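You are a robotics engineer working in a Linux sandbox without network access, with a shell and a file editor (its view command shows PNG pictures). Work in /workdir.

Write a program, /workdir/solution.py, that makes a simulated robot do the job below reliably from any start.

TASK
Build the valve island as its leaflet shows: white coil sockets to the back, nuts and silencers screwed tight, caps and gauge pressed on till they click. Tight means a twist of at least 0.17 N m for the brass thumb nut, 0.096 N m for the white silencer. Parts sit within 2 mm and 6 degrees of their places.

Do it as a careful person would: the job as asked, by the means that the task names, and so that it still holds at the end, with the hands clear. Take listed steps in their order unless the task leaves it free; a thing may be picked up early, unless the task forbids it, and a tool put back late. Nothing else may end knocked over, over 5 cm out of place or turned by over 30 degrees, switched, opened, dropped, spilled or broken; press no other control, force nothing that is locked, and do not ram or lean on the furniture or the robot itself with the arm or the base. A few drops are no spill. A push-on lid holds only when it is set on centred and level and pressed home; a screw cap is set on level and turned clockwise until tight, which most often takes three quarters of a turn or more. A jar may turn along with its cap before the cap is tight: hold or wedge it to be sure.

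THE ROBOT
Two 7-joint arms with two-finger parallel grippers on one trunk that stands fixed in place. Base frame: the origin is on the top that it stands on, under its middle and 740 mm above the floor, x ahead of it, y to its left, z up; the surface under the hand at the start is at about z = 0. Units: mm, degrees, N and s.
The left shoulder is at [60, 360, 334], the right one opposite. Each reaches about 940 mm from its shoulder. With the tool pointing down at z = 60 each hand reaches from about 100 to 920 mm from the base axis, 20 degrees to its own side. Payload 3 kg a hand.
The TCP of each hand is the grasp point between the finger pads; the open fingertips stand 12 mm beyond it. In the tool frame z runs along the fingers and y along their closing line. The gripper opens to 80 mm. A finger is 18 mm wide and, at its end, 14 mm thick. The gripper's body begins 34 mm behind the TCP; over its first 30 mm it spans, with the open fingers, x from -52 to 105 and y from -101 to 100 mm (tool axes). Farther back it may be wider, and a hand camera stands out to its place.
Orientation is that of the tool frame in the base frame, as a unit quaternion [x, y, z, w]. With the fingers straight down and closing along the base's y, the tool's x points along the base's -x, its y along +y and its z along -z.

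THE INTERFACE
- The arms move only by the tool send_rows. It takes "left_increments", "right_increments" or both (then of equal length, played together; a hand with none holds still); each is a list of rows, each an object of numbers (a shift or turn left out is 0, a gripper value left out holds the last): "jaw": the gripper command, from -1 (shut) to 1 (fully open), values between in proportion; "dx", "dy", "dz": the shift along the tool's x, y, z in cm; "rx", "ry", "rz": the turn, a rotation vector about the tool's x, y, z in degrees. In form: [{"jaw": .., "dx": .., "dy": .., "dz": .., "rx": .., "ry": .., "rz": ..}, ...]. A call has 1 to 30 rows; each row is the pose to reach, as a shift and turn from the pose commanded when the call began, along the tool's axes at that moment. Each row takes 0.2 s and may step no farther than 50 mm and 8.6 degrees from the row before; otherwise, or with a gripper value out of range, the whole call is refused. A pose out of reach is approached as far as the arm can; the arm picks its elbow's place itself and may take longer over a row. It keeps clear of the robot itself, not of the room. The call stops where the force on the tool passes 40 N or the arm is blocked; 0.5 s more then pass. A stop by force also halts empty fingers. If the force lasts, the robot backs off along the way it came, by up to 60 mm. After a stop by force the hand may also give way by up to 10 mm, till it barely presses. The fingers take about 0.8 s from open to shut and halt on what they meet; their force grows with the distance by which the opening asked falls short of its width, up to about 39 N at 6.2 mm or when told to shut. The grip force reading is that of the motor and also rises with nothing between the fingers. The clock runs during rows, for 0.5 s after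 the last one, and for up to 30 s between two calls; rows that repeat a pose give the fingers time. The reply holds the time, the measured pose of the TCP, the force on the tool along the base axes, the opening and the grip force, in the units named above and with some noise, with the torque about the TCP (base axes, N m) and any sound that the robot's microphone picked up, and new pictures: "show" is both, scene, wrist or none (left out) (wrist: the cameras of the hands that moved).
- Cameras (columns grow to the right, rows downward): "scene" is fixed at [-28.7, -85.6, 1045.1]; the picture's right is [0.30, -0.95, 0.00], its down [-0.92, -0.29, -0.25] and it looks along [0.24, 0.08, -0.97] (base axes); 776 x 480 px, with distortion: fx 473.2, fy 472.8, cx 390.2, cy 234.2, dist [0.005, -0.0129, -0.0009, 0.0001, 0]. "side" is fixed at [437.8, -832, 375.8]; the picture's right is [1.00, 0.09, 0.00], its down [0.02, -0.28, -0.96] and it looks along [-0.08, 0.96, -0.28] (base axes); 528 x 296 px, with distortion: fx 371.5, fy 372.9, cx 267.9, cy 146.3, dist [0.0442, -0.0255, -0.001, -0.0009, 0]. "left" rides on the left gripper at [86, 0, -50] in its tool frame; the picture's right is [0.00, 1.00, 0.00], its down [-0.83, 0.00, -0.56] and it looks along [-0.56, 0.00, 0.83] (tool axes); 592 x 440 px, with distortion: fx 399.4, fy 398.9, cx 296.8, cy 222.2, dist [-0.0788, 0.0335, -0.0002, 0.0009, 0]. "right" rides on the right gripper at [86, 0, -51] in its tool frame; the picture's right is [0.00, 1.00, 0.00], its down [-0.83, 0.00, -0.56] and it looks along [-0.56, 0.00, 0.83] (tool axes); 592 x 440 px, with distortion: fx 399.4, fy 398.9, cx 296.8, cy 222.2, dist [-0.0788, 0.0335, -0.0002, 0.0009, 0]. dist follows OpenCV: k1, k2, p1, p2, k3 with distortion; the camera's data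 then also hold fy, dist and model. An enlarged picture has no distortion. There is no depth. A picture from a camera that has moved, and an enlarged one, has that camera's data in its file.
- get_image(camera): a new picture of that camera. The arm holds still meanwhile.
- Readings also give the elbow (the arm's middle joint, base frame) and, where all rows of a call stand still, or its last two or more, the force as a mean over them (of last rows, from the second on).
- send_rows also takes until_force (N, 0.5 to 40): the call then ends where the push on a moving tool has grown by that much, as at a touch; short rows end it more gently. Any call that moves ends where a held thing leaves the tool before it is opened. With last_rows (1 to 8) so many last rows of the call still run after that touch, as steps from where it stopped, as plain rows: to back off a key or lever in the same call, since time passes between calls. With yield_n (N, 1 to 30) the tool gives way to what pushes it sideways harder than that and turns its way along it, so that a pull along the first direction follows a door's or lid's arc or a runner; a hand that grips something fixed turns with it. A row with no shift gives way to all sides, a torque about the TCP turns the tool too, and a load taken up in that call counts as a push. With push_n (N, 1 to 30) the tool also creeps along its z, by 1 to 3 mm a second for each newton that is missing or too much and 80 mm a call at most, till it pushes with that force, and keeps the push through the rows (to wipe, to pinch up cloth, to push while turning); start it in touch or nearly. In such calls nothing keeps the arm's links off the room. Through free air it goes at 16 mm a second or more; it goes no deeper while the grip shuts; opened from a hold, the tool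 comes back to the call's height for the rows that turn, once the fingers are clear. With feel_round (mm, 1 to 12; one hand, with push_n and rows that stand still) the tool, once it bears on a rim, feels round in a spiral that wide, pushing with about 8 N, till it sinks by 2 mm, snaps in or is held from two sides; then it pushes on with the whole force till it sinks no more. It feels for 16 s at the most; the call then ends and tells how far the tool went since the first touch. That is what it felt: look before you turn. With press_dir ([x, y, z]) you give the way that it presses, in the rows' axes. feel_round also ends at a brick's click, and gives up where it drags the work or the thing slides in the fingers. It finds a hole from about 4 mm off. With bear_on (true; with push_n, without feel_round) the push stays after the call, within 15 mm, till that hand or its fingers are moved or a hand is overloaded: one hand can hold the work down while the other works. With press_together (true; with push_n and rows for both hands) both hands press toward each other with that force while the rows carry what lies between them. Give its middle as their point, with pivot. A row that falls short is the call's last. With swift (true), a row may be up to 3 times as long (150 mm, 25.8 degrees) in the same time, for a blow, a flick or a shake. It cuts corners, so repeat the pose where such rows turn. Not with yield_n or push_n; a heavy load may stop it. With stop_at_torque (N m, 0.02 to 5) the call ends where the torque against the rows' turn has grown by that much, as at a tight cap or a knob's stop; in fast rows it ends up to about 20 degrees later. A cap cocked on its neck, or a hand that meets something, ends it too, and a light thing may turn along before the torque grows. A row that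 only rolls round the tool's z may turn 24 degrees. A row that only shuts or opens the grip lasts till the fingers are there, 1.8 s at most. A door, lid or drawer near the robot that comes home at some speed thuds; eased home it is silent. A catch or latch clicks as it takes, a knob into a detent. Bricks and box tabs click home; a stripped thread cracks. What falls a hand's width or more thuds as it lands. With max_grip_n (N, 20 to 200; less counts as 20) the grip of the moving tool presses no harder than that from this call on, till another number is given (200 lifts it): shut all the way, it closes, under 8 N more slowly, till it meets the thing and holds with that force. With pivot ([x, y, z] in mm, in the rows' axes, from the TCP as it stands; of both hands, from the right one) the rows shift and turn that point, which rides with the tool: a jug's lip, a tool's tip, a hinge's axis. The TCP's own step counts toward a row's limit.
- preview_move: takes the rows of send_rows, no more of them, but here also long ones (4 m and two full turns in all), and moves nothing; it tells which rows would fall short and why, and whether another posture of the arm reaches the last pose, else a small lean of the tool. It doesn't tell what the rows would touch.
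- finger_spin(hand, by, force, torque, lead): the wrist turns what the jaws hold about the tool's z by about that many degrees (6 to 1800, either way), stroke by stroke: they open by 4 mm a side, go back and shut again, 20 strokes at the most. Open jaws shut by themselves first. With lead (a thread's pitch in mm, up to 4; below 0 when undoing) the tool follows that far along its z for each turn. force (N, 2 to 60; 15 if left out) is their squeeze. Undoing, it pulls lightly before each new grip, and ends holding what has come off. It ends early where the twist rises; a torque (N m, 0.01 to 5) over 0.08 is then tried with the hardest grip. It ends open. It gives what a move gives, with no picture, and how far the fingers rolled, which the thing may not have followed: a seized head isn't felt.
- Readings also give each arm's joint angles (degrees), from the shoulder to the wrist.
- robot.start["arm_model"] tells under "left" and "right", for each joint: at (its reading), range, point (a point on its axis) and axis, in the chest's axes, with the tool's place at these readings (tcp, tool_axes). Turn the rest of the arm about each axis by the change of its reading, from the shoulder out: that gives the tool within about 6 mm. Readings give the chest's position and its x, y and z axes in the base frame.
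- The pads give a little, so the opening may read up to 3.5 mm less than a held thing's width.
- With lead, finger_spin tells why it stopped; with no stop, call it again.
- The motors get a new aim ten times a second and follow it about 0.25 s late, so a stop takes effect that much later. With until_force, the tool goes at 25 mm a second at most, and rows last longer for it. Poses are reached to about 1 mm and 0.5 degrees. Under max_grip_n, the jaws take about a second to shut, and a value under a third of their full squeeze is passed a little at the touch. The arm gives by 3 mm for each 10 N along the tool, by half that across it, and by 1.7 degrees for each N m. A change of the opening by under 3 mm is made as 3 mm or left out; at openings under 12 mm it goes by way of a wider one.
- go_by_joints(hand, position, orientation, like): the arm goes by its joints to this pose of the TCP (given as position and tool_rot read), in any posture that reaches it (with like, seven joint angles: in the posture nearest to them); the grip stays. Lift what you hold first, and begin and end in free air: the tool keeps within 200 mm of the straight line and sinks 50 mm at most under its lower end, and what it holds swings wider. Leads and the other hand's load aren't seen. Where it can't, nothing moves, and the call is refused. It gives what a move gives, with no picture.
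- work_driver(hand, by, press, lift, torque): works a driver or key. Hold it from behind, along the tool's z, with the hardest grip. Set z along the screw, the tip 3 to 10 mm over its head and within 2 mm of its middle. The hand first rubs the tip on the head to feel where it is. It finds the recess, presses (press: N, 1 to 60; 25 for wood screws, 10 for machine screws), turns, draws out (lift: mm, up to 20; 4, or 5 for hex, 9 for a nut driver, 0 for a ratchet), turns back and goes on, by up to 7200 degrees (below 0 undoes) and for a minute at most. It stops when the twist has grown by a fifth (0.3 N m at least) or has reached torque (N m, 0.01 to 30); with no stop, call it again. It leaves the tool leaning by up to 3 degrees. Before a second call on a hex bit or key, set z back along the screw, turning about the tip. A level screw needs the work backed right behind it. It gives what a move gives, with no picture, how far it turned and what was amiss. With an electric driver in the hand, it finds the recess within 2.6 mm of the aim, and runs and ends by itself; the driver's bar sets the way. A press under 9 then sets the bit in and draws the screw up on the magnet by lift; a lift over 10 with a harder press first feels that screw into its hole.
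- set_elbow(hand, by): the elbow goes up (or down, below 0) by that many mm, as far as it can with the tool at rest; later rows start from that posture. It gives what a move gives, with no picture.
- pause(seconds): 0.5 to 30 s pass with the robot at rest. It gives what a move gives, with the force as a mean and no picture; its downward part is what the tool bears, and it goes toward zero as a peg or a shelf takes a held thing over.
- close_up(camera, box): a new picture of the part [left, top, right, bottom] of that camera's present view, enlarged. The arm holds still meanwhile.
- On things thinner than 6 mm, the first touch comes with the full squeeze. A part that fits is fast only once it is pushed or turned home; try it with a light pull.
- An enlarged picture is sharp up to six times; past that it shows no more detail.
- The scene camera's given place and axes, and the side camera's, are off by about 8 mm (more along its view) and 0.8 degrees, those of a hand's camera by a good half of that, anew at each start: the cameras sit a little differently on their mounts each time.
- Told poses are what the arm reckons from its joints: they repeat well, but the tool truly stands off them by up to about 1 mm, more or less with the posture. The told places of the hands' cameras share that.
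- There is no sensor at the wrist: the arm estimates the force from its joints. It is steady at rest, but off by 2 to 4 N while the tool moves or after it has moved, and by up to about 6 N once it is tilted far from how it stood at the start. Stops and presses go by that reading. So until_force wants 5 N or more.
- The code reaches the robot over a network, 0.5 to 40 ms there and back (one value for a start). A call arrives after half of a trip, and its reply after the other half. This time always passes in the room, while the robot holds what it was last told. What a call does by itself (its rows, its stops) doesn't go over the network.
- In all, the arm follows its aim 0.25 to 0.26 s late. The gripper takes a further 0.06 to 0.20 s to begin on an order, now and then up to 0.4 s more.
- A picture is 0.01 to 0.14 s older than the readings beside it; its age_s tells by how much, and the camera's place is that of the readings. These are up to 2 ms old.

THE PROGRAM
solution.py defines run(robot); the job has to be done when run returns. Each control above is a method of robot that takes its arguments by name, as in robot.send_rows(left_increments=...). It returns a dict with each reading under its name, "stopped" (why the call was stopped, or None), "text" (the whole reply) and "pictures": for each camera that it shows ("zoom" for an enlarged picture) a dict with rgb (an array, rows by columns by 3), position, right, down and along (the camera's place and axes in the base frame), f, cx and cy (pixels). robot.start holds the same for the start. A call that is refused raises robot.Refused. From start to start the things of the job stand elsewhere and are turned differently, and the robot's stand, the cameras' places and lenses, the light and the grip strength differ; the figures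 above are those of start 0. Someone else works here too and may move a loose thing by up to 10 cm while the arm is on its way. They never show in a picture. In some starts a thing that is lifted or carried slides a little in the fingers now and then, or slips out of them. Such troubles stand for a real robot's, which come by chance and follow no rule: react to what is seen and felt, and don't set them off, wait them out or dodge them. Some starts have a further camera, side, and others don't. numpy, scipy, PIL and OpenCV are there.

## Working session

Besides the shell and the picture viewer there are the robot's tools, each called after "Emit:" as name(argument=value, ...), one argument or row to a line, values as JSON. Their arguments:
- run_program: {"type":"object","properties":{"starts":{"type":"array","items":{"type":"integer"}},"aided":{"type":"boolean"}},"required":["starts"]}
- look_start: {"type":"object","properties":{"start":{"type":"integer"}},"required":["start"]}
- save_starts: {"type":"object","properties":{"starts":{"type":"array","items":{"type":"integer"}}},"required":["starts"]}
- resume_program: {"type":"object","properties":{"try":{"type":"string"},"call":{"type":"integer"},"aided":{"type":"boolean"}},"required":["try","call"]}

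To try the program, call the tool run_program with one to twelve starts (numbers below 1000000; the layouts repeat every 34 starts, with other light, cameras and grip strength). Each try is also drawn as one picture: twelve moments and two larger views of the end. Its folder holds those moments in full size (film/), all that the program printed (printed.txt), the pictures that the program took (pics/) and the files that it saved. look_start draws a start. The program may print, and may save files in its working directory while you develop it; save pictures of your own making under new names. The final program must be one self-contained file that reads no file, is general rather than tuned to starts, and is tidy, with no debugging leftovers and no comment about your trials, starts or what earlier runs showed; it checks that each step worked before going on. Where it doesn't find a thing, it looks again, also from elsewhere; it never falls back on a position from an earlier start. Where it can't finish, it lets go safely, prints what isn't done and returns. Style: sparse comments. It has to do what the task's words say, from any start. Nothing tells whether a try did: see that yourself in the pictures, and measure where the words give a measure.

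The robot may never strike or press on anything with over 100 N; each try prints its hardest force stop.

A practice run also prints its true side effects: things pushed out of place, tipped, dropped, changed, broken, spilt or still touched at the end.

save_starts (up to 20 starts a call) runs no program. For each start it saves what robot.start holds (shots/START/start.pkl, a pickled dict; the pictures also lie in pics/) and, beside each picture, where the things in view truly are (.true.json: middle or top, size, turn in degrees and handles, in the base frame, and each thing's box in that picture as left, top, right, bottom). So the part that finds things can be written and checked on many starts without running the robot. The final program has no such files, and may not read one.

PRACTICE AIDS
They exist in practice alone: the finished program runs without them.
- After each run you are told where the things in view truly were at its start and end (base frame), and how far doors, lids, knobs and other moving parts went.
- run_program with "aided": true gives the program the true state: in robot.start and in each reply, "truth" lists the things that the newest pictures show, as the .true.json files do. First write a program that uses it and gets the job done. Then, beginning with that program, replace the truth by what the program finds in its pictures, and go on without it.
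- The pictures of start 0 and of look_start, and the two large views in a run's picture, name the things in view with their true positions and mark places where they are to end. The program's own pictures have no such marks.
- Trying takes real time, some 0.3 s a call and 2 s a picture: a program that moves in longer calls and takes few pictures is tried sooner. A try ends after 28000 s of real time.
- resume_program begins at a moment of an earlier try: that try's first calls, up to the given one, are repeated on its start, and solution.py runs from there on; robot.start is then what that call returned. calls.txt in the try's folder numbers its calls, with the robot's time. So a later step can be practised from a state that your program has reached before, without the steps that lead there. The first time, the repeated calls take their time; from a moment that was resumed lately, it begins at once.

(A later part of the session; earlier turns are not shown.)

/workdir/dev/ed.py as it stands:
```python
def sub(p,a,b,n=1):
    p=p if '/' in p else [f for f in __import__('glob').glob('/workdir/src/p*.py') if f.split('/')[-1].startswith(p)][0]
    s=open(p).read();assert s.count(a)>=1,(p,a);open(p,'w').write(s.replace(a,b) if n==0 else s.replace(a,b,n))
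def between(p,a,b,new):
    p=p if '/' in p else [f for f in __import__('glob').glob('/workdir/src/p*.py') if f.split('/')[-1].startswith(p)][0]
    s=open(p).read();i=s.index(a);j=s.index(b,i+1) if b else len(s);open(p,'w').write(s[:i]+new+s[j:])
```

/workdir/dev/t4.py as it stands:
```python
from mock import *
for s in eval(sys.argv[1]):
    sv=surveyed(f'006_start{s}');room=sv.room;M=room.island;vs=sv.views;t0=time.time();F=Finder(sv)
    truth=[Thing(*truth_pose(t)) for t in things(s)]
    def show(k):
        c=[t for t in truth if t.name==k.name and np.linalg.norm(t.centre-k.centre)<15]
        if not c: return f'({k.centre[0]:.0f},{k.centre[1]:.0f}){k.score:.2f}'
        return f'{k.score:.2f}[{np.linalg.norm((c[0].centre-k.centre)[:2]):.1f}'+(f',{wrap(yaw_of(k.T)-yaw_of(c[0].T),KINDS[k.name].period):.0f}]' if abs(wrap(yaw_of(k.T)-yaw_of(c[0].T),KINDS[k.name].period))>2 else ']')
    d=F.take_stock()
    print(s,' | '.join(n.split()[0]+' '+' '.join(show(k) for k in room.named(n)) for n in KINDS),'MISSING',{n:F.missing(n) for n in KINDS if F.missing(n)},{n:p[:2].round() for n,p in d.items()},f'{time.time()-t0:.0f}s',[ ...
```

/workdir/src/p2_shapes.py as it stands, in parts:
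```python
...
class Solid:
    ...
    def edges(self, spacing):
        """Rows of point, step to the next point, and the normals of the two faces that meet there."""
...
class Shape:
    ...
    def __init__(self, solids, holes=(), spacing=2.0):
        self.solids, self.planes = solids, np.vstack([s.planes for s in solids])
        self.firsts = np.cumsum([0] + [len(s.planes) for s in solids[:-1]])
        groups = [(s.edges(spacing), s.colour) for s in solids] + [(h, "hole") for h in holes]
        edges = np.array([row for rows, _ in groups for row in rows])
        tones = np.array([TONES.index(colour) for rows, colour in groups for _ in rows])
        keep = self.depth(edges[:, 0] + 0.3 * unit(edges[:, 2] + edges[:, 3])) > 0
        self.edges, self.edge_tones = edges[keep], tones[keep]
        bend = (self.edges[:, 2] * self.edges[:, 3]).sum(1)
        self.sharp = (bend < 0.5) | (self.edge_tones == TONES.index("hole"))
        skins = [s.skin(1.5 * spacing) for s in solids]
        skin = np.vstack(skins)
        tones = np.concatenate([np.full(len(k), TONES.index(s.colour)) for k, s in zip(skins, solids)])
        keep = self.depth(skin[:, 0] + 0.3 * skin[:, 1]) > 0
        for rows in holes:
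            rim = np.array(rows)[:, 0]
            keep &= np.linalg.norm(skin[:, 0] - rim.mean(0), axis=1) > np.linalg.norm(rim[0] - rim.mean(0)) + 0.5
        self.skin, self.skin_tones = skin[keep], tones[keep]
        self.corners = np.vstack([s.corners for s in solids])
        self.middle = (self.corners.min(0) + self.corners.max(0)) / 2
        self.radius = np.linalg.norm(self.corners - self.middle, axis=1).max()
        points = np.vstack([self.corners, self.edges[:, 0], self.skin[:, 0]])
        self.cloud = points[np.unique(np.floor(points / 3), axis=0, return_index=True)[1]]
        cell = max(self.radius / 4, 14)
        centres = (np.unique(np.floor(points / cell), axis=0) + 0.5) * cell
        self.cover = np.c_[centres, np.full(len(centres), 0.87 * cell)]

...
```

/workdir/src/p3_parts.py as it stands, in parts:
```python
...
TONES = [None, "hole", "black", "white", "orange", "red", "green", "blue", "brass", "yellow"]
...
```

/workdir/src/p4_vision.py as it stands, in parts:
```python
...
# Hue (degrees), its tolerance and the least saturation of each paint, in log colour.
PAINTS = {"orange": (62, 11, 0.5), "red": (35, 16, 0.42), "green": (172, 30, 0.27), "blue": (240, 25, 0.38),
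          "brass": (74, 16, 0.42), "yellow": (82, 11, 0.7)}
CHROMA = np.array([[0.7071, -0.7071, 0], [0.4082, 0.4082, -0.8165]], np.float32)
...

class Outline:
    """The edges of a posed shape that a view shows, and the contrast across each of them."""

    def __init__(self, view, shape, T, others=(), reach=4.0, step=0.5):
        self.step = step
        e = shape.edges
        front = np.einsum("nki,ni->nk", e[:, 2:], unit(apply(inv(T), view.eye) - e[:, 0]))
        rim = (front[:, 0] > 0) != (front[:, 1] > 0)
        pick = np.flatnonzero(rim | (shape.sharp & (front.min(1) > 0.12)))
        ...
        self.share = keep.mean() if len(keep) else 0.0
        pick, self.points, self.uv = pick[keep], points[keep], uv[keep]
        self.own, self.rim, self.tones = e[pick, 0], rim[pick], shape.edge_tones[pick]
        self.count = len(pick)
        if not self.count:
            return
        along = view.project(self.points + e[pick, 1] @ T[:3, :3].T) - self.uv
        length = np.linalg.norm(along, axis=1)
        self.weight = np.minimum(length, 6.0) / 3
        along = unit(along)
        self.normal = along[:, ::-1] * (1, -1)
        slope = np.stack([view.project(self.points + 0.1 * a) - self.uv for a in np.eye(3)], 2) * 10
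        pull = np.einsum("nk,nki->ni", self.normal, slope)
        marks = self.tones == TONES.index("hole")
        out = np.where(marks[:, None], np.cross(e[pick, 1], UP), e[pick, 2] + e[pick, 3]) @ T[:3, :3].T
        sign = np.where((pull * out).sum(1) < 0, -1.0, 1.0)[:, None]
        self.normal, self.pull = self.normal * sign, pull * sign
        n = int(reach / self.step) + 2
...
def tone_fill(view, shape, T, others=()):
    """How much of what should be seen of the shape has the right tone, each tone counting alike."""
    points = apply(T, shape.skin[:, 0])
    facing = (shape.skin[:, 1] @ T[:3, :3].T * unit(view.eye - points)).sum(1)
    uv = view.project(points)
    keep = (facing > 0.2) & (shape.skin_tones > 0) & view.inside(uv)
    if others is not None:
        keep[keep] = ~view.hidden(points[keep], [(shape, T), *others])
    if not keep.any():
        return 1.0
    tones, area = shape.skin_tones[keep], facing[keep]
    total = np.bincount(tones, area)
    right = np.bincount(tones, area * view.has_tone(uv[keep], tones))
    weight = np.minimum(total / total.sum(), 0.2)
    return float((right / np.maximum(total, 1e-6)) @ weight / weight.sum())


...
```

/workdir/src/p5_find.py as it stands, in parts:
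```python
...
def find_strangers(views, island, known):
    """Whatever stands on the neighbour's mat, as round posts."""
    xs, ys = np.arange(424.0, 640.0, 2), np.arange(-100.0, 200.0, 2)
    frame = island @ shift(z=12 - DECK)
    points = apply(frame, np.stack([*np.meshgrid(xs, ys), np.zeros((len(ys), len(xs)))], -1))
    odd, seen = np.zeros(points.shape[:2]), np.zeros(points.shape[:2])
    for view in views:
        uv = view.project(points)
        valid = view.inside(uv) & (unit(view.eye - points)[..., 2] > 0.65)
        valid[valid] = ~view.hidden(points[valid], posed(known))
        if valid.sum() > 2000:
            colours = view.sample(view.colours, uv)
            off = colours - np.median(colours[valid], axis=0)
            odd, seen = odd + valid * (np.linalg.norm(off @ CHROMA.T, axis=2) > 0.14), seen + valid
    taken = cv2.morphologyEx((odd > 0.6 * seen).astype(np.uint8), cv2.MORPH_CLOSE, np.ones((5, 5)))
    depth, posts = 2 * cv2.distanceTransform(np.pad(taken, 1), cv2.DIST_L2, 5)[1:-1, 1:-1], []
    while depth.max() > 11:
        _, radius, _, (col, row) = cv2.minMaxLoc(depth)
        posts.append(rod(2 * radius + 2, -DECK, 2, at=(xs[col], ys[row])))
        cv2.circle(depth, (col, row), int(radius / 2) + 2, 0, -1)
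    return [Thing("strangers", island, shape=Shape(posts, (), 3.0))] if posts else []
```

View /workdir/tmp/a.png

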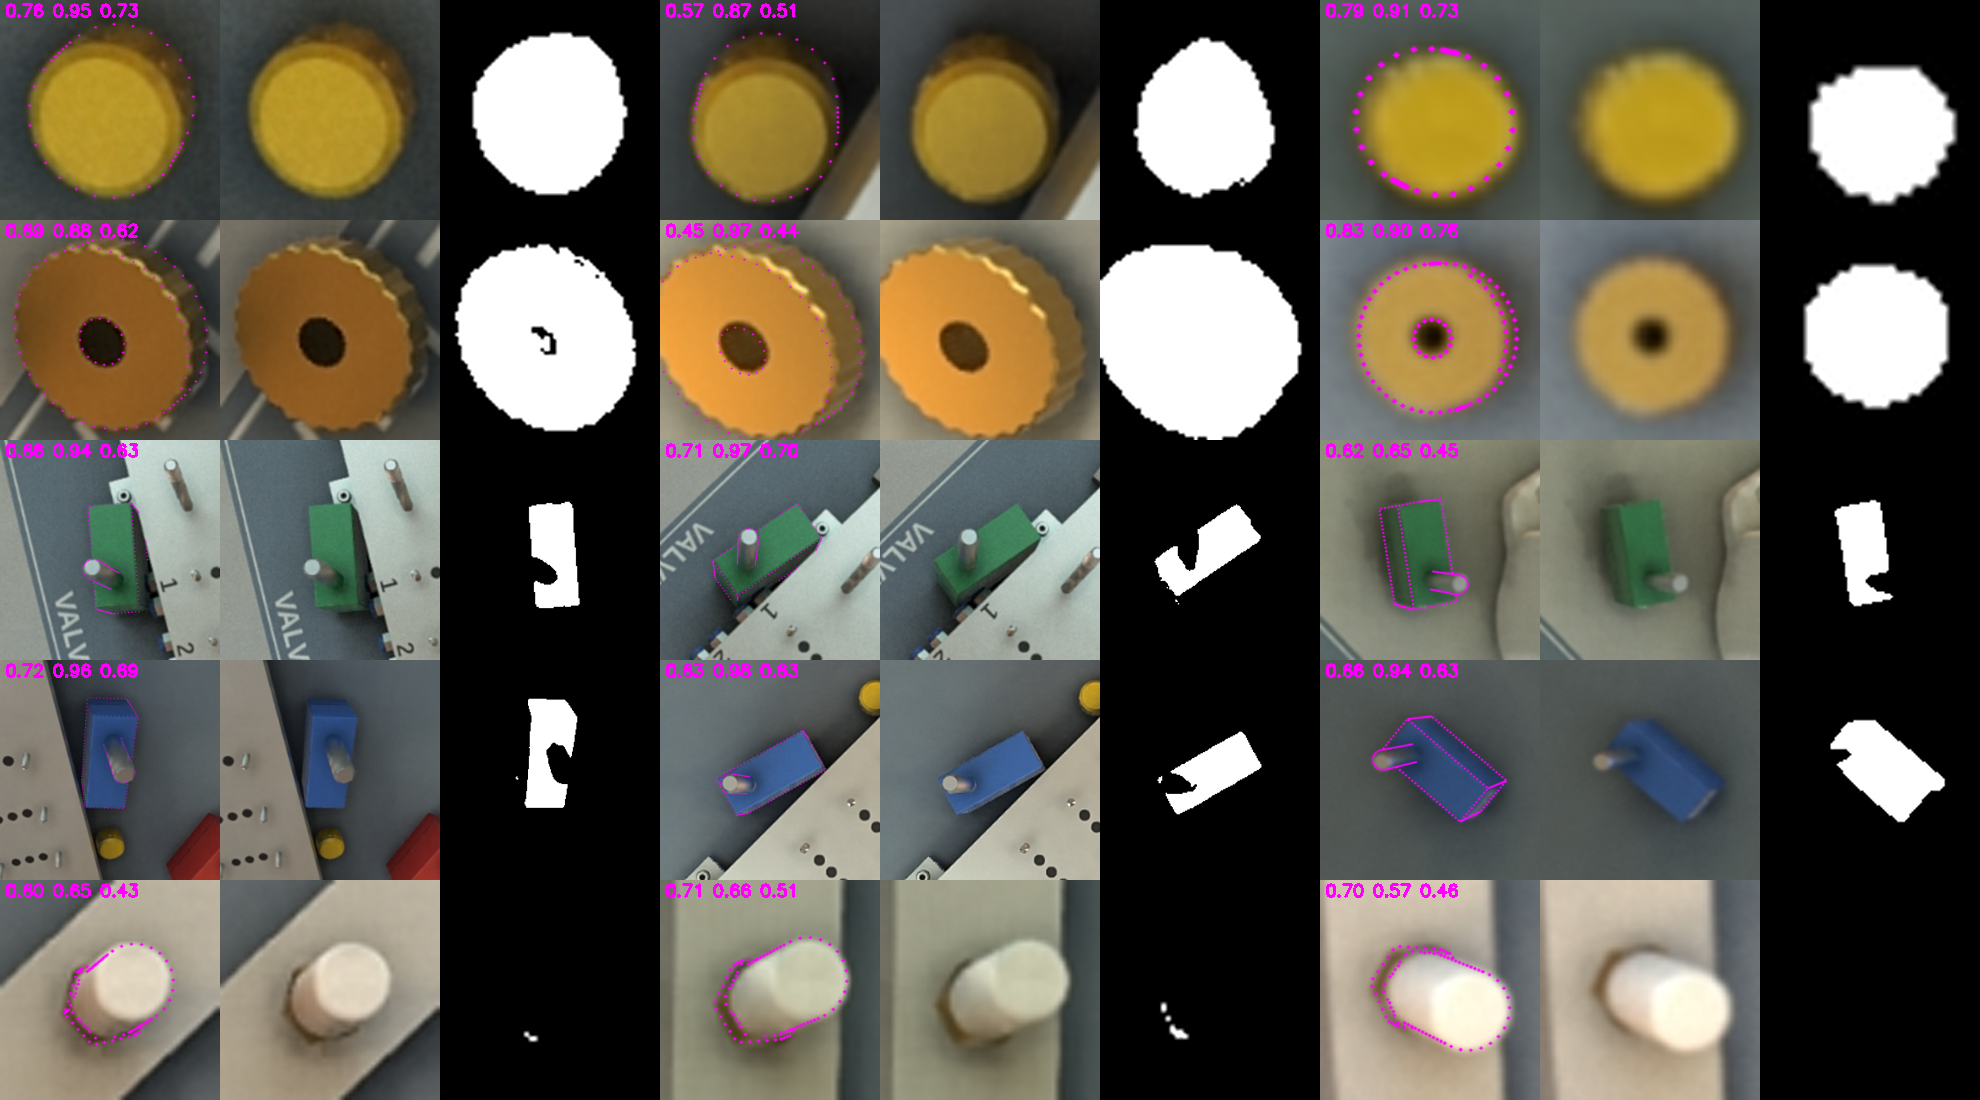

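```bash
cd /workdir/dev && python3 - <<'EOF'
from ed import *
sub('p2','''        self.sharp = (bend < 0.5) | (self.edge_tones == TONES.index("hole"))''','''        end = abs(self.edges[:, 2:, 2]).max(1) > 0.99
        self.sharp = (bend < 0.5) | (end & (bend < 0.8)) | (self.edge_tones == TONES.index("hole"))''')
sub('p4','''        self.weight = np.minimum(length, 6.0) / 3
''','''        self.weight = np.minimum(length, 6.0) / 3 * lit(shape, T, self.points)
''')
sub('p4','''class Outline:''','''def lit(shape, T, points):
    """A weight that is small near the foot of a thing, where it stands in its own shade."""
    heights = shape.corners @ T[2, :3] + T[2, 3]
    return np.clip((points[:, 2] - heights.min()) / min(0.7 * np.ptp(heights), 18), 0.2, 1)


class Outline:''')
sub('p4','''    tones, area = shape.skin_tones[keep], facing[keep]
''','''    tones, area = shape.skin_tones[keep], (facing * lit(shape, T, points))[keep]
''')
sub('p4','weight = np.minimum(total / total.sum(), 0.2)','weight = np.minimum(total / total.sum(), 0.3)')
sub('p4','''"green": (172, 30, 0.27)''','''"green": (172, 30, 0.24)''')
sub('p4','''"yellow": (82, 11, 0.7)''','''"yellow": (82, 12, 0.6)''')
sub('p5','''            odd, seen = odd + valid * (np.linalg.norm(off @ CHROMA.T, axis=2) > 0.14), seen + valid''','''            differs = (np.linalg.norm(off @ CHROMA.T, axis=2) > 0.1) | (abs(off.mean(2) + 0.15) > 0.45)
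            odd, seen = odd + valid * differs, seen + valid''')
EOF
python3 t5.py;(timeout 250 python3 -u t4.py "[0,3,4,7]" > ../tmp/o1.txt 2>&1 &  timeout 250 python3 -u t4.py "[9,12,16,25]" > ../tmp/o2.txt 2>&1; wait); cat ../tmp/o1.txt ../tmp/o2.txt | sed 's/\[[0-9].[0-9]\]//g; s/\.0//g'
```

```text
seal 96 [0.83 0.96 0.   0.8 ] [0.58 0.86]
blue valve 19 [0.72 0.88 0.   0.65] [0.51 0.67]
red valve 20 [0.75 0.94 0.   0.72] [0.6  0.72]
green valve 17 [0.75 0.88 0.   0.69] [0.54 0.68]
block 21 [0.77 0.95 0.   0.75] [0.48 0.78]
bar 22 [0.9 1.  0.  0.9] [0.8  0.91]
coil 62 [0.84 0.92 0.   0.79] [0.68 0.8 ]
nut 41 [0.79 0.93 0.   0.75] [0.64 0.78]
cap 41 [0.7  0.91 0.   0.66] [0.57 0.65]
silencer 15 [0.69 0.79 0.   0.58] [0.52 0.57]
0 seal 0.90 0.89 0.89 0.87 | bar 0.91 | holder (413,-235)0.90 | blue 0.58 | red 0.72 | green 0.74 | cap 0.70 0.62 (194,-240)0.59 | nut 0.77 0.74 | silencer (416,-49)0.72 (507,-269)0.71 | gauge (324,-303)0.56 | coil 0.76 0.74 0.74 | block 0.90 MISSING {} {} 10s [[[612, -28], [614, 2], [540, 26], [578, 100], [492, -56], [468, 68]]]
3 seal 0.87 0.82 0.80 0.80 | bar 0.89 | holder  | blue 0.70 | red 0.83 | green 0.79 | cap 0.67 | nut 0.88 | silencer (192,-146)0.71 | gauge  | coil 0.84 | block 0.77 MISSING {'holder': 1, 'cap': 2, 'nut': 1, 'silencer': 1, 'gauge': 1, 'coil': 2} {'cap': array([106.,  -3.]), 'coil': array([152., 164.])} 10s []
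4 seal 0.77 0.77 0.76 0.73 | bar 0.87 | holder (434,166)0.88 | blue 0.60 | red 0.71 | green  | cap 0.77 0.65 (187,60)0.61 | nut 0.78 0.75 | silencer (353,207)0.63 (434,166)0.54 | gauge (188,5)0.61 | coil 0.85 0.85 0.74 | block (245,-58)0.57 MISSING {'green valve': 1} {} 10s [[[614, -32], [614, -0], [538, 26], [578, 98], [468, 64]]]
7 seal 0.85 0.73 0.72 0.67 | bar 0.88 | holder (412,-334)0.90 | blue 0.60 | red 0.78 | green 0.53 | cap 0.71 (298,-514)0.68 0.63 | nut 0.84 0.74 | silencer (368,-205)0.70 (412,-334)0.58 | gauge (498,-415)0.72 | coil 0.75 0.74 0.74 | block 0.68[1,-2] MISSING {} {} 10s [[[542, 26], [608, -34], [608, -6], [578, 98], [494, -56], [470, 68]]]
9 seal 0.88 0.87 0.86 0.84 | bar 0.88 | holder (414,-329)0.88 | blue 0.71 | red 0.72 | green 0.77 | cap 0.71 0.68 (276,-439)0.68 | nut 0.78 0.74 | silencer (417,72)0.68 (415,-329)0.58 | gauge  | coil 0.91 0.72 0.69 | block 0.90 MISSING {'gauge': 1} {'gauge': array([ 578., -366.])} 11s [[[612, 0], [614, -30], [540, 26], [578, 100], [488, -54], [468, 68]]]
12 seal 0.86 0.83 0.82 0.82 | bar 0.89 | holder (341,-181)0.90 | blue 0.75 | red 0.70 | green 0.66 | cap 0.75 0.69 (267,-242)0.62 | nut 0.81 0.77 | silencer (340,-57)0.72 (341,-181)0.59 | gauge (98,-228)0.74 | coil 0.83 0.80 0.78 | block (627,-375)0.52 MISSING {} {} 10s [[[614, -30], [612, -0], [538, 24], [578, 102], [466, 64], [492, -58], [480, -38]]]
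16 seal 0.89 0.73 0.73 0.69 | bar 0.89 | holder (441,-69)0.81 | blue 0.69 | red 0.72 | green 0.69 | cap (143,-216)0.69 0.67 0.56 | nut 0.83 0.69 | silencer (203,47)0.62 (441,-69)0.53 | gauge (290,-196)0.63 | coil 0.82 0.74 0.73 | block 0.66 MISSING {} {} 11s [[[614, -28], [612, 2], [536, 24], [578, 100], [462, 66], [492, -56]]]
25 seal 0.95 0.82 0.76 0.75 | bar 0.91 | holder (418,-325)0.90 | blue 0.66 | red 0.83 | green 0.70 | cap 0.72 (226,-496)0.69 0.67 | nut 0.87 0.83 | silencer (406,-91)0.70 (418,-324)0.61 | gauge (427,-471)0.68 | coil 0.87 0.84 0.75 | block 0.82 MISSING {} {} 10s [[[612, -28], [614, 2], [540, 28], [574, 98], [494, -54], [466, 68]]]
```

```bash
cd /workdir && wc -l src/*.py dev/*.py && cat src/p0_head.py src/p1_kin.py src/p2_shapes.py src/p3_parts.py
```

```text
    75 src/p0_head.py
   138 src/p1_kin.py
   120 src/p2_shapes.py
   105 src/p3_parts.py
   255 src/p4_vision.py
   246 src/p5_find.py
    85 src/p6_rig.py
   170 src/p7_room.py
   181 src/p8_survey.py
    85 src/p9_finder.py
    45 dev/ba0.py
    30 dev/ba1.py
    29 dev/ba2.py
    56 dev/base0.py
     5 dev/build.py
    28 dev/col.py
    37 dev/det0.py
    41 dev/dims.py
    26 dev/dims2.py
    26 dev/dims3.py
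     6 dev/ed.py
    15 dev/leaf.py
    79 dev/lib.py
    25 dev/logwrap.py
    89 dev/mock.py
    32 dev/ortho.py
    23 dev/reach.py
    14 dev/sheet.py
    11 dev/t1.py
    35 dev/t2.py
    15 dev/t3.py
    10 dev/t4.py
    26 dev/t5.py
     6 dev/t_survey.py
    20 dev/tone.py
     9 dev/tone2.py
  2198 total
"""Builds the valve island: seals, valves, bar, nuts, coils, caps, silencers, gauge."""
import copy
import itertools

import cv2
import numpy as np
from scipy.optimize import least_squares
from scipy.spatial import ConvexHull, cKDTree
from scipy.spatial.transform import Rotation

cv2.setNumThreads(1)
HANDS = ("left", "right")
UP = np.array([0.0, 0.0, 1.0])


class Trouble(Exception):
    """A step did not work; the caller may try another way."""


# ---------------------------------------------------------------- poses

def pose(xyz=(0, 0, 0), rot=None):
    T = np.eye(4)
    T[:3, 3] = xyz
    if rot is not None:
        T[:3, :3] = rot
    return T


def shift(x=0.0, y=0.0, z=0.0):
    return pose((x, y, z))


def turn(axis, degrees):
    return pose(rot=Rotation.from_euler(axis, degrees, degrees=True).as_matrix())


def twist(v):
    """Pose from a shift (mm) and a rotation vector (degrees)."""
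    return pose(v[:3], Rotation.from_rotvec(np.radians(v[3:6])).as_matrix())


def untwist(T):
    return np.r_[T[:3, 3], np.degrees(Rotation.from_matrix(T[:3, :3]).as_rotvec())]


def inv(T):
    return pose(-T[:3, :3].T @ T[:3, 3], T[:3, :3].T)


def apply(T, points):
    return np.asarray(points, float) @ T[:3, :3].T + T[:3, 3]


def unit(v):
    return v / np.sqrt((v * v).sum(-1, keepdims=True) + 1e-18)


def wrap(degrees, period=360.0):
    return (degrees + period / 2) % period - period / 2


def yaw_of(T):
    return np.degrees(np.arctan2(T[1, 0], T[0, 0]))


def tilt_of(T):
    return np.degrees(np.arccos(np.clip(T[2, 2], -1, 1)))


def other(hand):
    return "left" if hand == "right" else "right"


DOWN = turn("y", 180)


# ---------------------------------------------------------------- arm model

def axis_rotations(axis, degrees):
    a = np.radians(degrees)[..., None, None]
    K = np.cross(np.eye(3), axis)
    return np.eye(3) + np.sin(a) * K + (1 - np.cos(a)) * (K @ K)


def angle_about(axis, u, v):
    """The turn about axis that takes u towards v."""
    along = (u @ axis) * (v @ axis)
    return np.degrees(np.arctan2(np.cross(u, v) @ axis, (u * v).sum(-1) - along))


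def two_turns(a, b, u, v, branch):
    """Turns about a and b (at right angles) with Ra Rb u = v."""
    ca, cb = v @ a, u @ b
    rest = (u * u).sum(-1) - ca ** 2 - cb ** 2
    side = branch * np.sqrt(np.maximum(rest, 0))
    mid = ca[:, None] * a + cb[:, None] * b + side[:, None] * np.cross(a, b)
    return angle_about(a, mid, v), angle_about(b, u, mid), rest > 0


def ball_row(a, b, radius, count):
    return [[*p, radius] for p in np.linspace(a, b, count)]


# Balls round the hand, in tool axes: body, camera, bracket, back plate, fingers.
HAND_BALLS = np.array(ball_row((0, -72, -68), (0, 72, -68), 36, 7)
                      + [[88, 0, -52, 22], [58, 0, -82, 14], [-36, 0, -68, 24]]
                      + ball_row((0, -30, -12), (0, 30, -12), 22, 3), float)
# The camera mast with its bracket, in the base frame.
MAST_BALLS = np.array([[0, 0, 20, 52], [0, 0, 75, 40]] + ball_row((-95, 0, 118), (38, 0, 118), 32, 5)
                      + ball_row((0, 0, 160), (0, 0, 900), 26, 22) + [[-60, 0, 900, 130]], float)


class Arm:
    """Kinematics of one arm, and balls that enclose its links."""

    def __init__(self, model, chest):
        self.limits, self.errors = np.array(model["range"], float), np.zeros(7)
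        self.axes = unit(np.array(model["axis"], float) @ chest[:3, :3].T)
        self.points = apply(chest, model["point"])
        self.tool = chest @ pose(model["tcp"], Rotation.from_matrix(np.array(model["tool_axes"]).T).as_matrix())
        # Restate the model with every joint at zero.
        links = self.links(-np.array(model["at"], float)[None])[0]
        self.axes = np.array([T[:3, :3] @ a for T, a in zip(links, self.axes)])
        self.points = np.array([apply(T, p) for T, p in zip(links, self.points)])
        self.tool = links[6] @ self.tool
        p, a = self.points, self.axes
        self.shoulder, self.wrist = p[1], p[5]
        fore = p[5] - unit(a[4]) * ((p[5] - p[3]) @ a[4])
        along = unit(p[5] - fore)
        on_tool = lambda *xyz: apply(self.tool, xyz)
        balls = [
            ball_row(p[1] - 190 * UP, p[1], 62, 4) + ball_row(p[1] - 65 * a[1], p[1] + 65 * a[1], 62, 2),
            ball_row(p[1] + 60 * UP, p[2] - 60 * UP, 60, 4),
            ball_row(p[3] - 50 * a[3], p[3] + 50 * a[3], 60, 3) + [[*p[2], 55]],
            ball_row(fore + 40 * along, fore + 170 * along, 58, 3),
            ball_row(fore + 220 * along - 40 * a[5], p[5] - 75 * a[5], 42, 4) + [[*p[5], 52]],
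            ball_row(on_tool(0, 0, -245), on_tool(0, 0, -195), 48, 2),
            ball_row(on_tool(0, 0, -165), on_tool(0, 0, -125), 46, 2) + [[*on_tool(0, -66, -128), 30],
                                                                        [*on_tool(0, 66, -128), 30]]
            + [[*on_tool(*b[:3]), b[3]] for b in HAND_BALLS]]
        self.link_of = np.array([i for i, row in enumerate(balls) for _ in row])
        balls = np.array([b for row in balls for b in row])
        self.centres, self.radii = balls[:, :3], balls[:, 3]
        foot = p[1] * (1, 1, 0)
        self.foot = np.array(ball_row(foot + (0, 0, 20), foot + (0, 0, 100), 72, 3)
                             + ball_row(foot + (-50, 0, 40), foot + (-95, 0, 30), 85, 2))

    def links(self, q):
        out, T = np.empty((len(q), 7, 4, 4)), np.eye(4)
        for i in range(7):
            step = np.tile(np.eye(4), (len(q), 1, 1))
            step[:, :3, :3] = axis_rotations(self.axes[i], q[:, i])
            step[:, :3, 3] = self.points[i] - step[:, :3, :3] @ self.points[i]
            out[:, i] = T = T @ step
        return out

    def tools(self, q):
        return self.links(np.atleast_2d(q))[:, 6] @ self.tool

    def bias(self, q):
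        """What takes a told pose to the true one, given the errors learnt for the joint readings."""
        told, true = self.tools([q, q + self.errors])
        return true @ inv(told)

    def balls(self, q):
        T = self.links(np.atleast_2d(q))[:, self.link_of]
        return np.einsum("nbij,bj->nbi", T[..., :3, :3], self.centres) + T[..., :3, 3]

    def postures(self, T, step=4.0, margin=3.0):
        """All joint solutions for a tool pose, one family member per step of the last joint."""
        a, p = self.axes, self.points
        q7 = np.arange(self.limits[6, 0] + margin, self.limits[6, 1] - margin, step)
        R7 = axis_rotations(a[6], q7)
        whole = T @ inv(self.tool)
        seen = np.einsum("nij,j->ni", R7, apply(inv(whole), self.shoulder) - p[6]) + p[6] - self.wrist
        upper, lower = self.shoulder - p[3], self.wrist - p[3]
        lu, ll = np.linalg.norm(upper), np.linalg.norm(lower)
        cos = (lu ** 2 + ll ** 2 - (seen ** 2).sum(1)) / (2 * lu * ll)
        q4 = (angle_about(a[3], lower, upper) - np.degrees(np.arccos(np.clip(cos, -1, 1)))) % 360
        R4 = axis_rotations(a[3], q4)
        wanted = np.einsum("nji,j->ni", R4, upper) - lower
        found = []
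        for wrist_branch in (1, -1):
            q5, q6, ok = two_turns(a[4], a[5], seen, wanted, wrist_branch)
            rest = R4 @ axis_rotations(a[4], q5) @ axis_rotations(a[5], q6) @ R7
            R123 = whole[:3, :3] @ rest.transpose(0, 2, 1)
            for shoulder_branch in (1, -1):
                q1, q2, _ = two_turns(a[0], a[1], np.tile(a[2], (len(q7), 1)), R123 @ a[2], shoulder_branch)
                R3 = (axis_rotations(a[0], q1) @ axis_rotations(a[1], q2)).transpose(0, 2, 1) @ R123
                q3 = angle_about(a[2], a[1], R3 @ a[1])
                found.append(np.c_[q1, q2, q3, q4, q5, q6, q7][ok & (abs(cos) < 1)])
        q = np.vstack(found)
        return q[self.slack(q) > margin]

    def slack(self, q):
        return np.minimum(q - self.limits[:, 0], self.limits[:, 1] - q).min(-1)

    def own_gap(self, q, balls=None):
        """Least distance of the moving links to the arm's own foot and first links, and to the mast."""
        balls = self.balls(q) if balls is None else balls
        far, near = self.link_of >= 4, self.link_of <= 1
        gap = ball_gap(balls[:, far], self.radii[far], balls[:, near], self.radii[near])
        gap = np.minimum(gap, ball_gap(balls[:, far], self.radii[far], self.foot[:, :3], self.foot[:, 3]))
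        hand, fore = np.arange(len(far)) >= len(far) - len(HAND_BALLS), (self.link_of == 3) | (self.link_of == 4)
        gap = np.minimum(gap, ball_gap(balls[:, hand], self.radii[hand], balls[:, fore], self.radii[fore]) + 10)
        out = self.link_of >= 2
        return np.minimum(gap, ball_gap(balls[:, out], self.radii[out], MAST_BALLS[:, :3], MAST_BALLS[:, 3]))


def ball_gap(a, ra, b, rb):
    square = (a * a).sum(-1)[..., :, None] + (b * b).sum(-1)[..., None, :] - 2 * a @ np.swapaxes(b, -1, -2)
    return (np.sqrt(np.maximum(square, 0)) - ra[:, None] - rb).min((-1, -2))


# ---------------------------------------------------------------- shapes

def ring(diameter, count=24, start=0.0):
    a = np.radians(start + 360.0 * np.arange(count) / count)
    return diameter / 2 * np.c_[np.cos(a), np.sin(a)]


def oblong(width, depth, corner=0.0):
    signs = np.array([[1, 1], [-1, 1], [-1, -1], [1, -1]])
    half = np.array([width, depth]) / 2 - corner
    if not corner:
        return signs * half
    return np.vstack([s * (half + ring(2 * corner, 12)[:4]) for s in signs])


class Solid:
    """A convex piece: outlines stacked at their heights."""

    def __init__(self, layers, colour=None, at=(0, 0)):
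        self.corners = np.vstack([np.c_[outline + at, np.full(len(outline), z)] for outline, z in layers])
        self.colour = colour
        self.hull = ConvexHull(self.corners)
        self.planes = np.unique(self.hull.equations.round(5), axis=0)

    def edges(self, spacing):
        """Rows of point, step to the next point, and the normals of the two faces that meet there."""
        rows, normals = [], self.hull.equations[:, :3]
        for i, neighbours in enumerate(self.hull.neighbors):
            for k, j in enumerate(neighbours):
                if j > i and normals[i] @ normals[j] < 0.9995:
                    a, b = self.corners[np.delete(self.hull.simplices[i], k)]
                    n = max(1, round(np.linalg.norm(b - a) / spacing))
                    rows += [[a + (b - a) * (m + 0.5) / n, (b - a) / n, normals[i], normals[j]] for m in range(n)]
        return rows

    def skin(self, spacing):
        """Rows of point and normal, spread evenly over the faces."""
        a, b, c = self.corners[self.hull.simplices].transpose(1, 0, 2)
        area = np.cumsum(np.linalg.norm(np.cross(b - a, c - a), axis=1) / 2)
        n = np.arange(int(area[-1] / spacing ** 2) + 8) + 0.5
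        face = np.searchsorted(area, n / len(n) * area[-1])
        r, s = np.sqrt(n * 0.7548777 % 1)[:, None], (n * 0.5698403 % 1)[:, None]
        return np.stack([a[face] * (1 - r) + b[face] * r * (1 - s) + c[face] * r * s,
                         self.hull.equations[face, :3]], 1)


def prism(outline, low, high, colour=None, at=(0, 0)):
    return Solid([(outline, low), (outline, high)], colour, at)


def rod(diameter, low, high, colour=None, at=(0, 0), foot=0.0, tip=0.0):
    """A cylinder, with its ends bevelled by foot and tip."""
    layers = [(ring(diameter - 2 * foot), low), (ring(diameter), low + foot),
              (ring(diameter), high - tip), (ring(diameter - 2 * tip), high)]
    return Solid(layers, colour, at)


def hole(diameter, z, at=(0, 0), facing=1):
    """Edge rows of a dark round mark on a level face."""
    rim = np.c_[ring(diameter, 16), np.zeros(16)]
    return [[p + (*at, z), np.cross(UP, p) * np.pi / 8, facing * UP, facing * UP] for p in rim]


class Shape:
    """A thing made of solids and marks, with points along its edges and on its faces."""

    def __init__(self, solids, holes=(), spacing=2.0):
        self.solids, self.planes = solids, np.vstack([s.planes for s in solids])
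        self.firsts = np.cumsum([0] + [len(s.planes) for s in solids[:-1]])
        groups = [(s.edges(spacing), s.colour) for s in solids] + [(h, "hole") for h in holes]
        edges = np.array([row for rows, _ in groups for row in rows])
        tones = np.array([TONES.index(colour) for rows, colour in groups for _ in rows])
        keep = self.depth(edges[:, 0] + 0.3 * unit(edges[:, 2] + edges[:, 3])) > 0
        self.edges, self.edge_tones = edges[keep], tones[keep]
        bend = (self.edges[:, 2] * self.edges[:, 3]).sum(1)
        end = abs(self.edges[:, 2:, 2]).max(1) > 0.99
        self.sharp = (bend < 0.5) | (end & (bend < 0.8)) | (self.edge_tones == TONES.index("hole"))
        skins = [s.skin(1.5 * spacing) for s in solids]
        skin = np.vstack(skins)
        tones = np.concatenate([np.full(len(k), TONES.index(s.colour)) for k, s in zip(skins, solids)])
        keep = self.depth(skin[:, 0] + 0.3 * skin[:, 1]) > 0
        for rows in holes:
            rim = np.array(rows)[:, 0]
            keep &= np.linalg.norm(skin[:, 0] - rim.mean(0), axis=1) > np.linalg.norm(rim[0] - rim.mean(0)) + 0.5
        self.skin, self.skin_tones = skin[keep], tones[keep]
        self.corners = np.vstack([s.corners for s in solids])
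        self.middle = (self.corners.min(0) + self.corners.max(0)) / 2
        self.radius = np.linalg.norm(self.corners - self.middle, axis=1).max()
        points = np.vstack([self.corners, self.edges[:, 0], self.skin[:, 0]])
        self.cloud = points[np.unique(np.floor(points / 3), axis=0, return_index=True)[1]]
        cell = max(self.radius / 4, 14)
        centres = (np.unique(np.floor(points / cell), axis=0) + 0.5) * cell
        self.cover = np.c_[centres, np.full(len(centres), 0.87 * cell)]

    def depth(self, points):
        """About the distance of each point from the shape; below zero inside."""
        return np.maximum.reduceat(points @ self.planes[:, :3].T + self.planes[:, 3], self.firsts, axis=-1).min(-1)

    def hides(self, points, eye):
        """Whether the shape lies between each point and the eye."""
        here = points @ self.planes[:, :3].T + self.planes[:, 3] + 0.15
        there = self.planes[:, :3] @ eye + self.planes[:, 3]
        t = here / (here - there + 1e-12)
        enter = np.maximum.reduceat(np.where(here > there, t, 0), self.firsts, axis=1)
        leave = np.minimum.reduceat(np.where(here < there, t, 1), self.firsts, axis=1)
        return (np.maximum(enter, 0) < np.minimum(leave, 1)).any(1)


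class Balls:
    """Part of the robot, as far as it blocks the view."""

    def __init__(self, centres, radii):
        self.centres, self.radii, self.cover = centres, radii, np.c_[centres, radii]

    def hides(self, points, eye):
        way, off = unit(points - eye), self.centres - eye
        along = way @ off.T
        return ((along > 0) & ((off * off).sum(1) - along ** 2 < self.radii ** 2)).any(1)


# ---------------------------------------------------------------- the kit

TONES = [None, "hole", "black", "white", "orange", "red", "green", "blue", "brass", "yellow"]

# The island's frame has x to the right, y to the back and its origin on the manifold's top.
STATIONS = (-51.0, -17.0, 17.0, 51.0)
STUDS = ((-88.0, -15.0), (88.0, -15.0))
EXHAUSTS = ((128.0, -23.0), (128.0, 23.0))
GAUGE_PORT = (-128.0, 0.0)
PORTS = [(u, v) for u in STATIONS for v in (-9.0, 0.0, 9.0)]
DECK, RAILS, STEM_BACK = 28.0, 14.0, 13.0


def through(diameter, height, at=(0, 0)):
    return [hole(diameter, height, at), hole(diameter, 0, at, -1)]


def valve(colour):
    return Shape([prism(oblong(22, 52), 0, 32, colour), rod(9, 32, 69, at=(0, STEM_BACK), tip=1.5)])


SHAPES = {
    "manifold": Shape([prism(oblong(300, 80, 1.5), -DECK, 0)]
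                      + [rod(4, 0, 12, at=(u, v), tip=1.2) for u in STATIONS for v in (-19, 19)]
                      + [rod(6, 0, 55.5, at=p, tip=1) for p in STUDS],
                      [hole(6, 0, p) for p in PORTS] + [hole(10.4, 0, p) for p in EXHAUSTS]
                      + [hole(8.4, 0, GAUGE_PORT)], 4.0),
    "holder": Shape([prism(oblong(171, 40, 1.5), 0, 15)], [hole(9.6, 15, (x, 0)) for x in (-60.3, 0, 60.3)], 4.0),
    "fittings": Shape([prism(oblong(134, 13), -22, -6, at=(0, -46))]
                      + [prism(oblong(20, 116), -DECK, -21, at=(u, 0)) for u in (-110, 110)], (), 3.0),
    "rack": Shape([prism(oblong(208, 126), 0, 5, at=(0, 27)), prism(oblong(186, 30), 5, 13)], (), 4.0),
    "leaflet": Shape([Solid([(oblong(420, 195) + (0, 97.5), 0), (oblong(420, 4) + (0, 150.5), 257)])], (), 8.0),
    "finger": Shape([prism(oblong(18, 16), -8, 11, at=(0, 7)),
                     Solid([(oblong(18, 16) + (0, 7), -8), (oblong(22, 29) + (0, 14), -34)])]),
    "seal": Shape([prism(oblong(22, 52, 2), 0, 5, "orange")],
                  [h for v in (-19, -9, 0, 9, 19) for h in through(4.8 if abs(v) > 9 else 5.7, 5, (0, v))]),
    "blue valve": valve("blue"),
    "red valve": valve("red"),
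    "green valve": valve("green"),
    "block": Shape([prism(oblong(22, 52), 0, 32, "black")], [hole(4.8, 0, (0, v), -1) for v in (-19, 19)]),
    "bar": Shape([prism(oblong(198, 16, 2), 0, 8)], through(7, 8, (-88, 0)) + through(7, 8, (88, 0)), 3.0),
    "nut": Shape([rod(14, 0, 5, "brass"), rod(24.5, 5, 15, "brass")], through(6.2, 15)),
    "coil": Shape([prism(oblong(22, 24, 2), 0, 28, "black"), prism(oblong(16, 9, 1), 7, 23, "white", (0, 16.5))],
                  through(9.6, 28)),
    "cap": Shape([rod(18, 0, 14, "yellow", tip=1.5)], [hole(9, 0, facing=-1)]),
    "silencer": Shape([rod(10, -8, 0, "brass", foot=1.5), prism(ring(20.8, 6), 0, 7, "brass"),
                       rod(18, 7, 32, "white", tip=1.5)]),
    "gauge": Shape([rod(8, 0, 17, "brass"), rod(40, 17, 36, "black", foot=1, tip=1),
                    rod(35.5, 36, 36.4, "white")]),
}

FLIP = turn("y", 180)
SIDES = [turn("y", 90), turn("y", -90)]
ENDS = [turn("x", 90), turn("x", -90)]
ROUND = 1


class Kind:
    """What the parts of one name have in common: how many there are, the tones and patch sizes that give
    them away, the turn about their axis after which they are the same, and the ways they can have fallen."""

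    def __init__(self, count, patches, period, fallen):
        self.count, self.patches, self.period, self.fallen = count, patches, period, fallen


KINDS = {
    "seal": Kind(4, {"orange": 26}, 180, []),
    "bar": Kind(1, {}, 180, []),
    "holder": Kind(1, {}, 180, []),
    "blue valve": Kind(1, {"blue": 30}, 360, SIDES + ENDS),
    "red valve": Kind(1, {"red": 30}, 360, SIDES + ENDS),
    "green valve": Kind(1, {"green": 30}, 360, SIDES + ENDS),
    "cap": Kind(3, {"yellow": 18}, ROUND, [FLIP, turn("y", 90)]),
    "nut": Kind(2, {"brass": 24}, ROUND, [FLIP, turn("y", 90)]),
    "silencer": Kind(2, {"brass": 10, "white": 18}, ROUND, [turn("y", 90) @ turn("z", 30), FLIP]),
    "gauge": Kind(1, {"white": 34, "black": 30}, ROUND, [FLIP, turn("y", 90), turn("y", 45)]),
    "coil": Kind(3, {"black": 20}, 360, [FLIP] + SIDES + ENDS[:1]),
    "block": Kind(1, {"black": 28}, 180, [FLIP, SIDES[0], ENDS[0]]),
}


class Thing:
    def __init__(self, name, T, score=1.0, shape=None):
        self.name, self.T, self.score = name, T, score
        self.shape = shape or SHAPES[name]
        self.fitted = False

    @property
    def centre(self):
        return apply(self.T, self.shape.middle)

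    @property
    def loose(self):
        return self.name in KINDS and not self.fitted


def posed(things):
    return [(t.shape, t.T) for t in things]


def resting(shape, T, level):
    """T, raised or lowered until the shape just touches that level."""
    return shift(z=level - apply(T, shape.corners)[:, 2].min()) @ T
```

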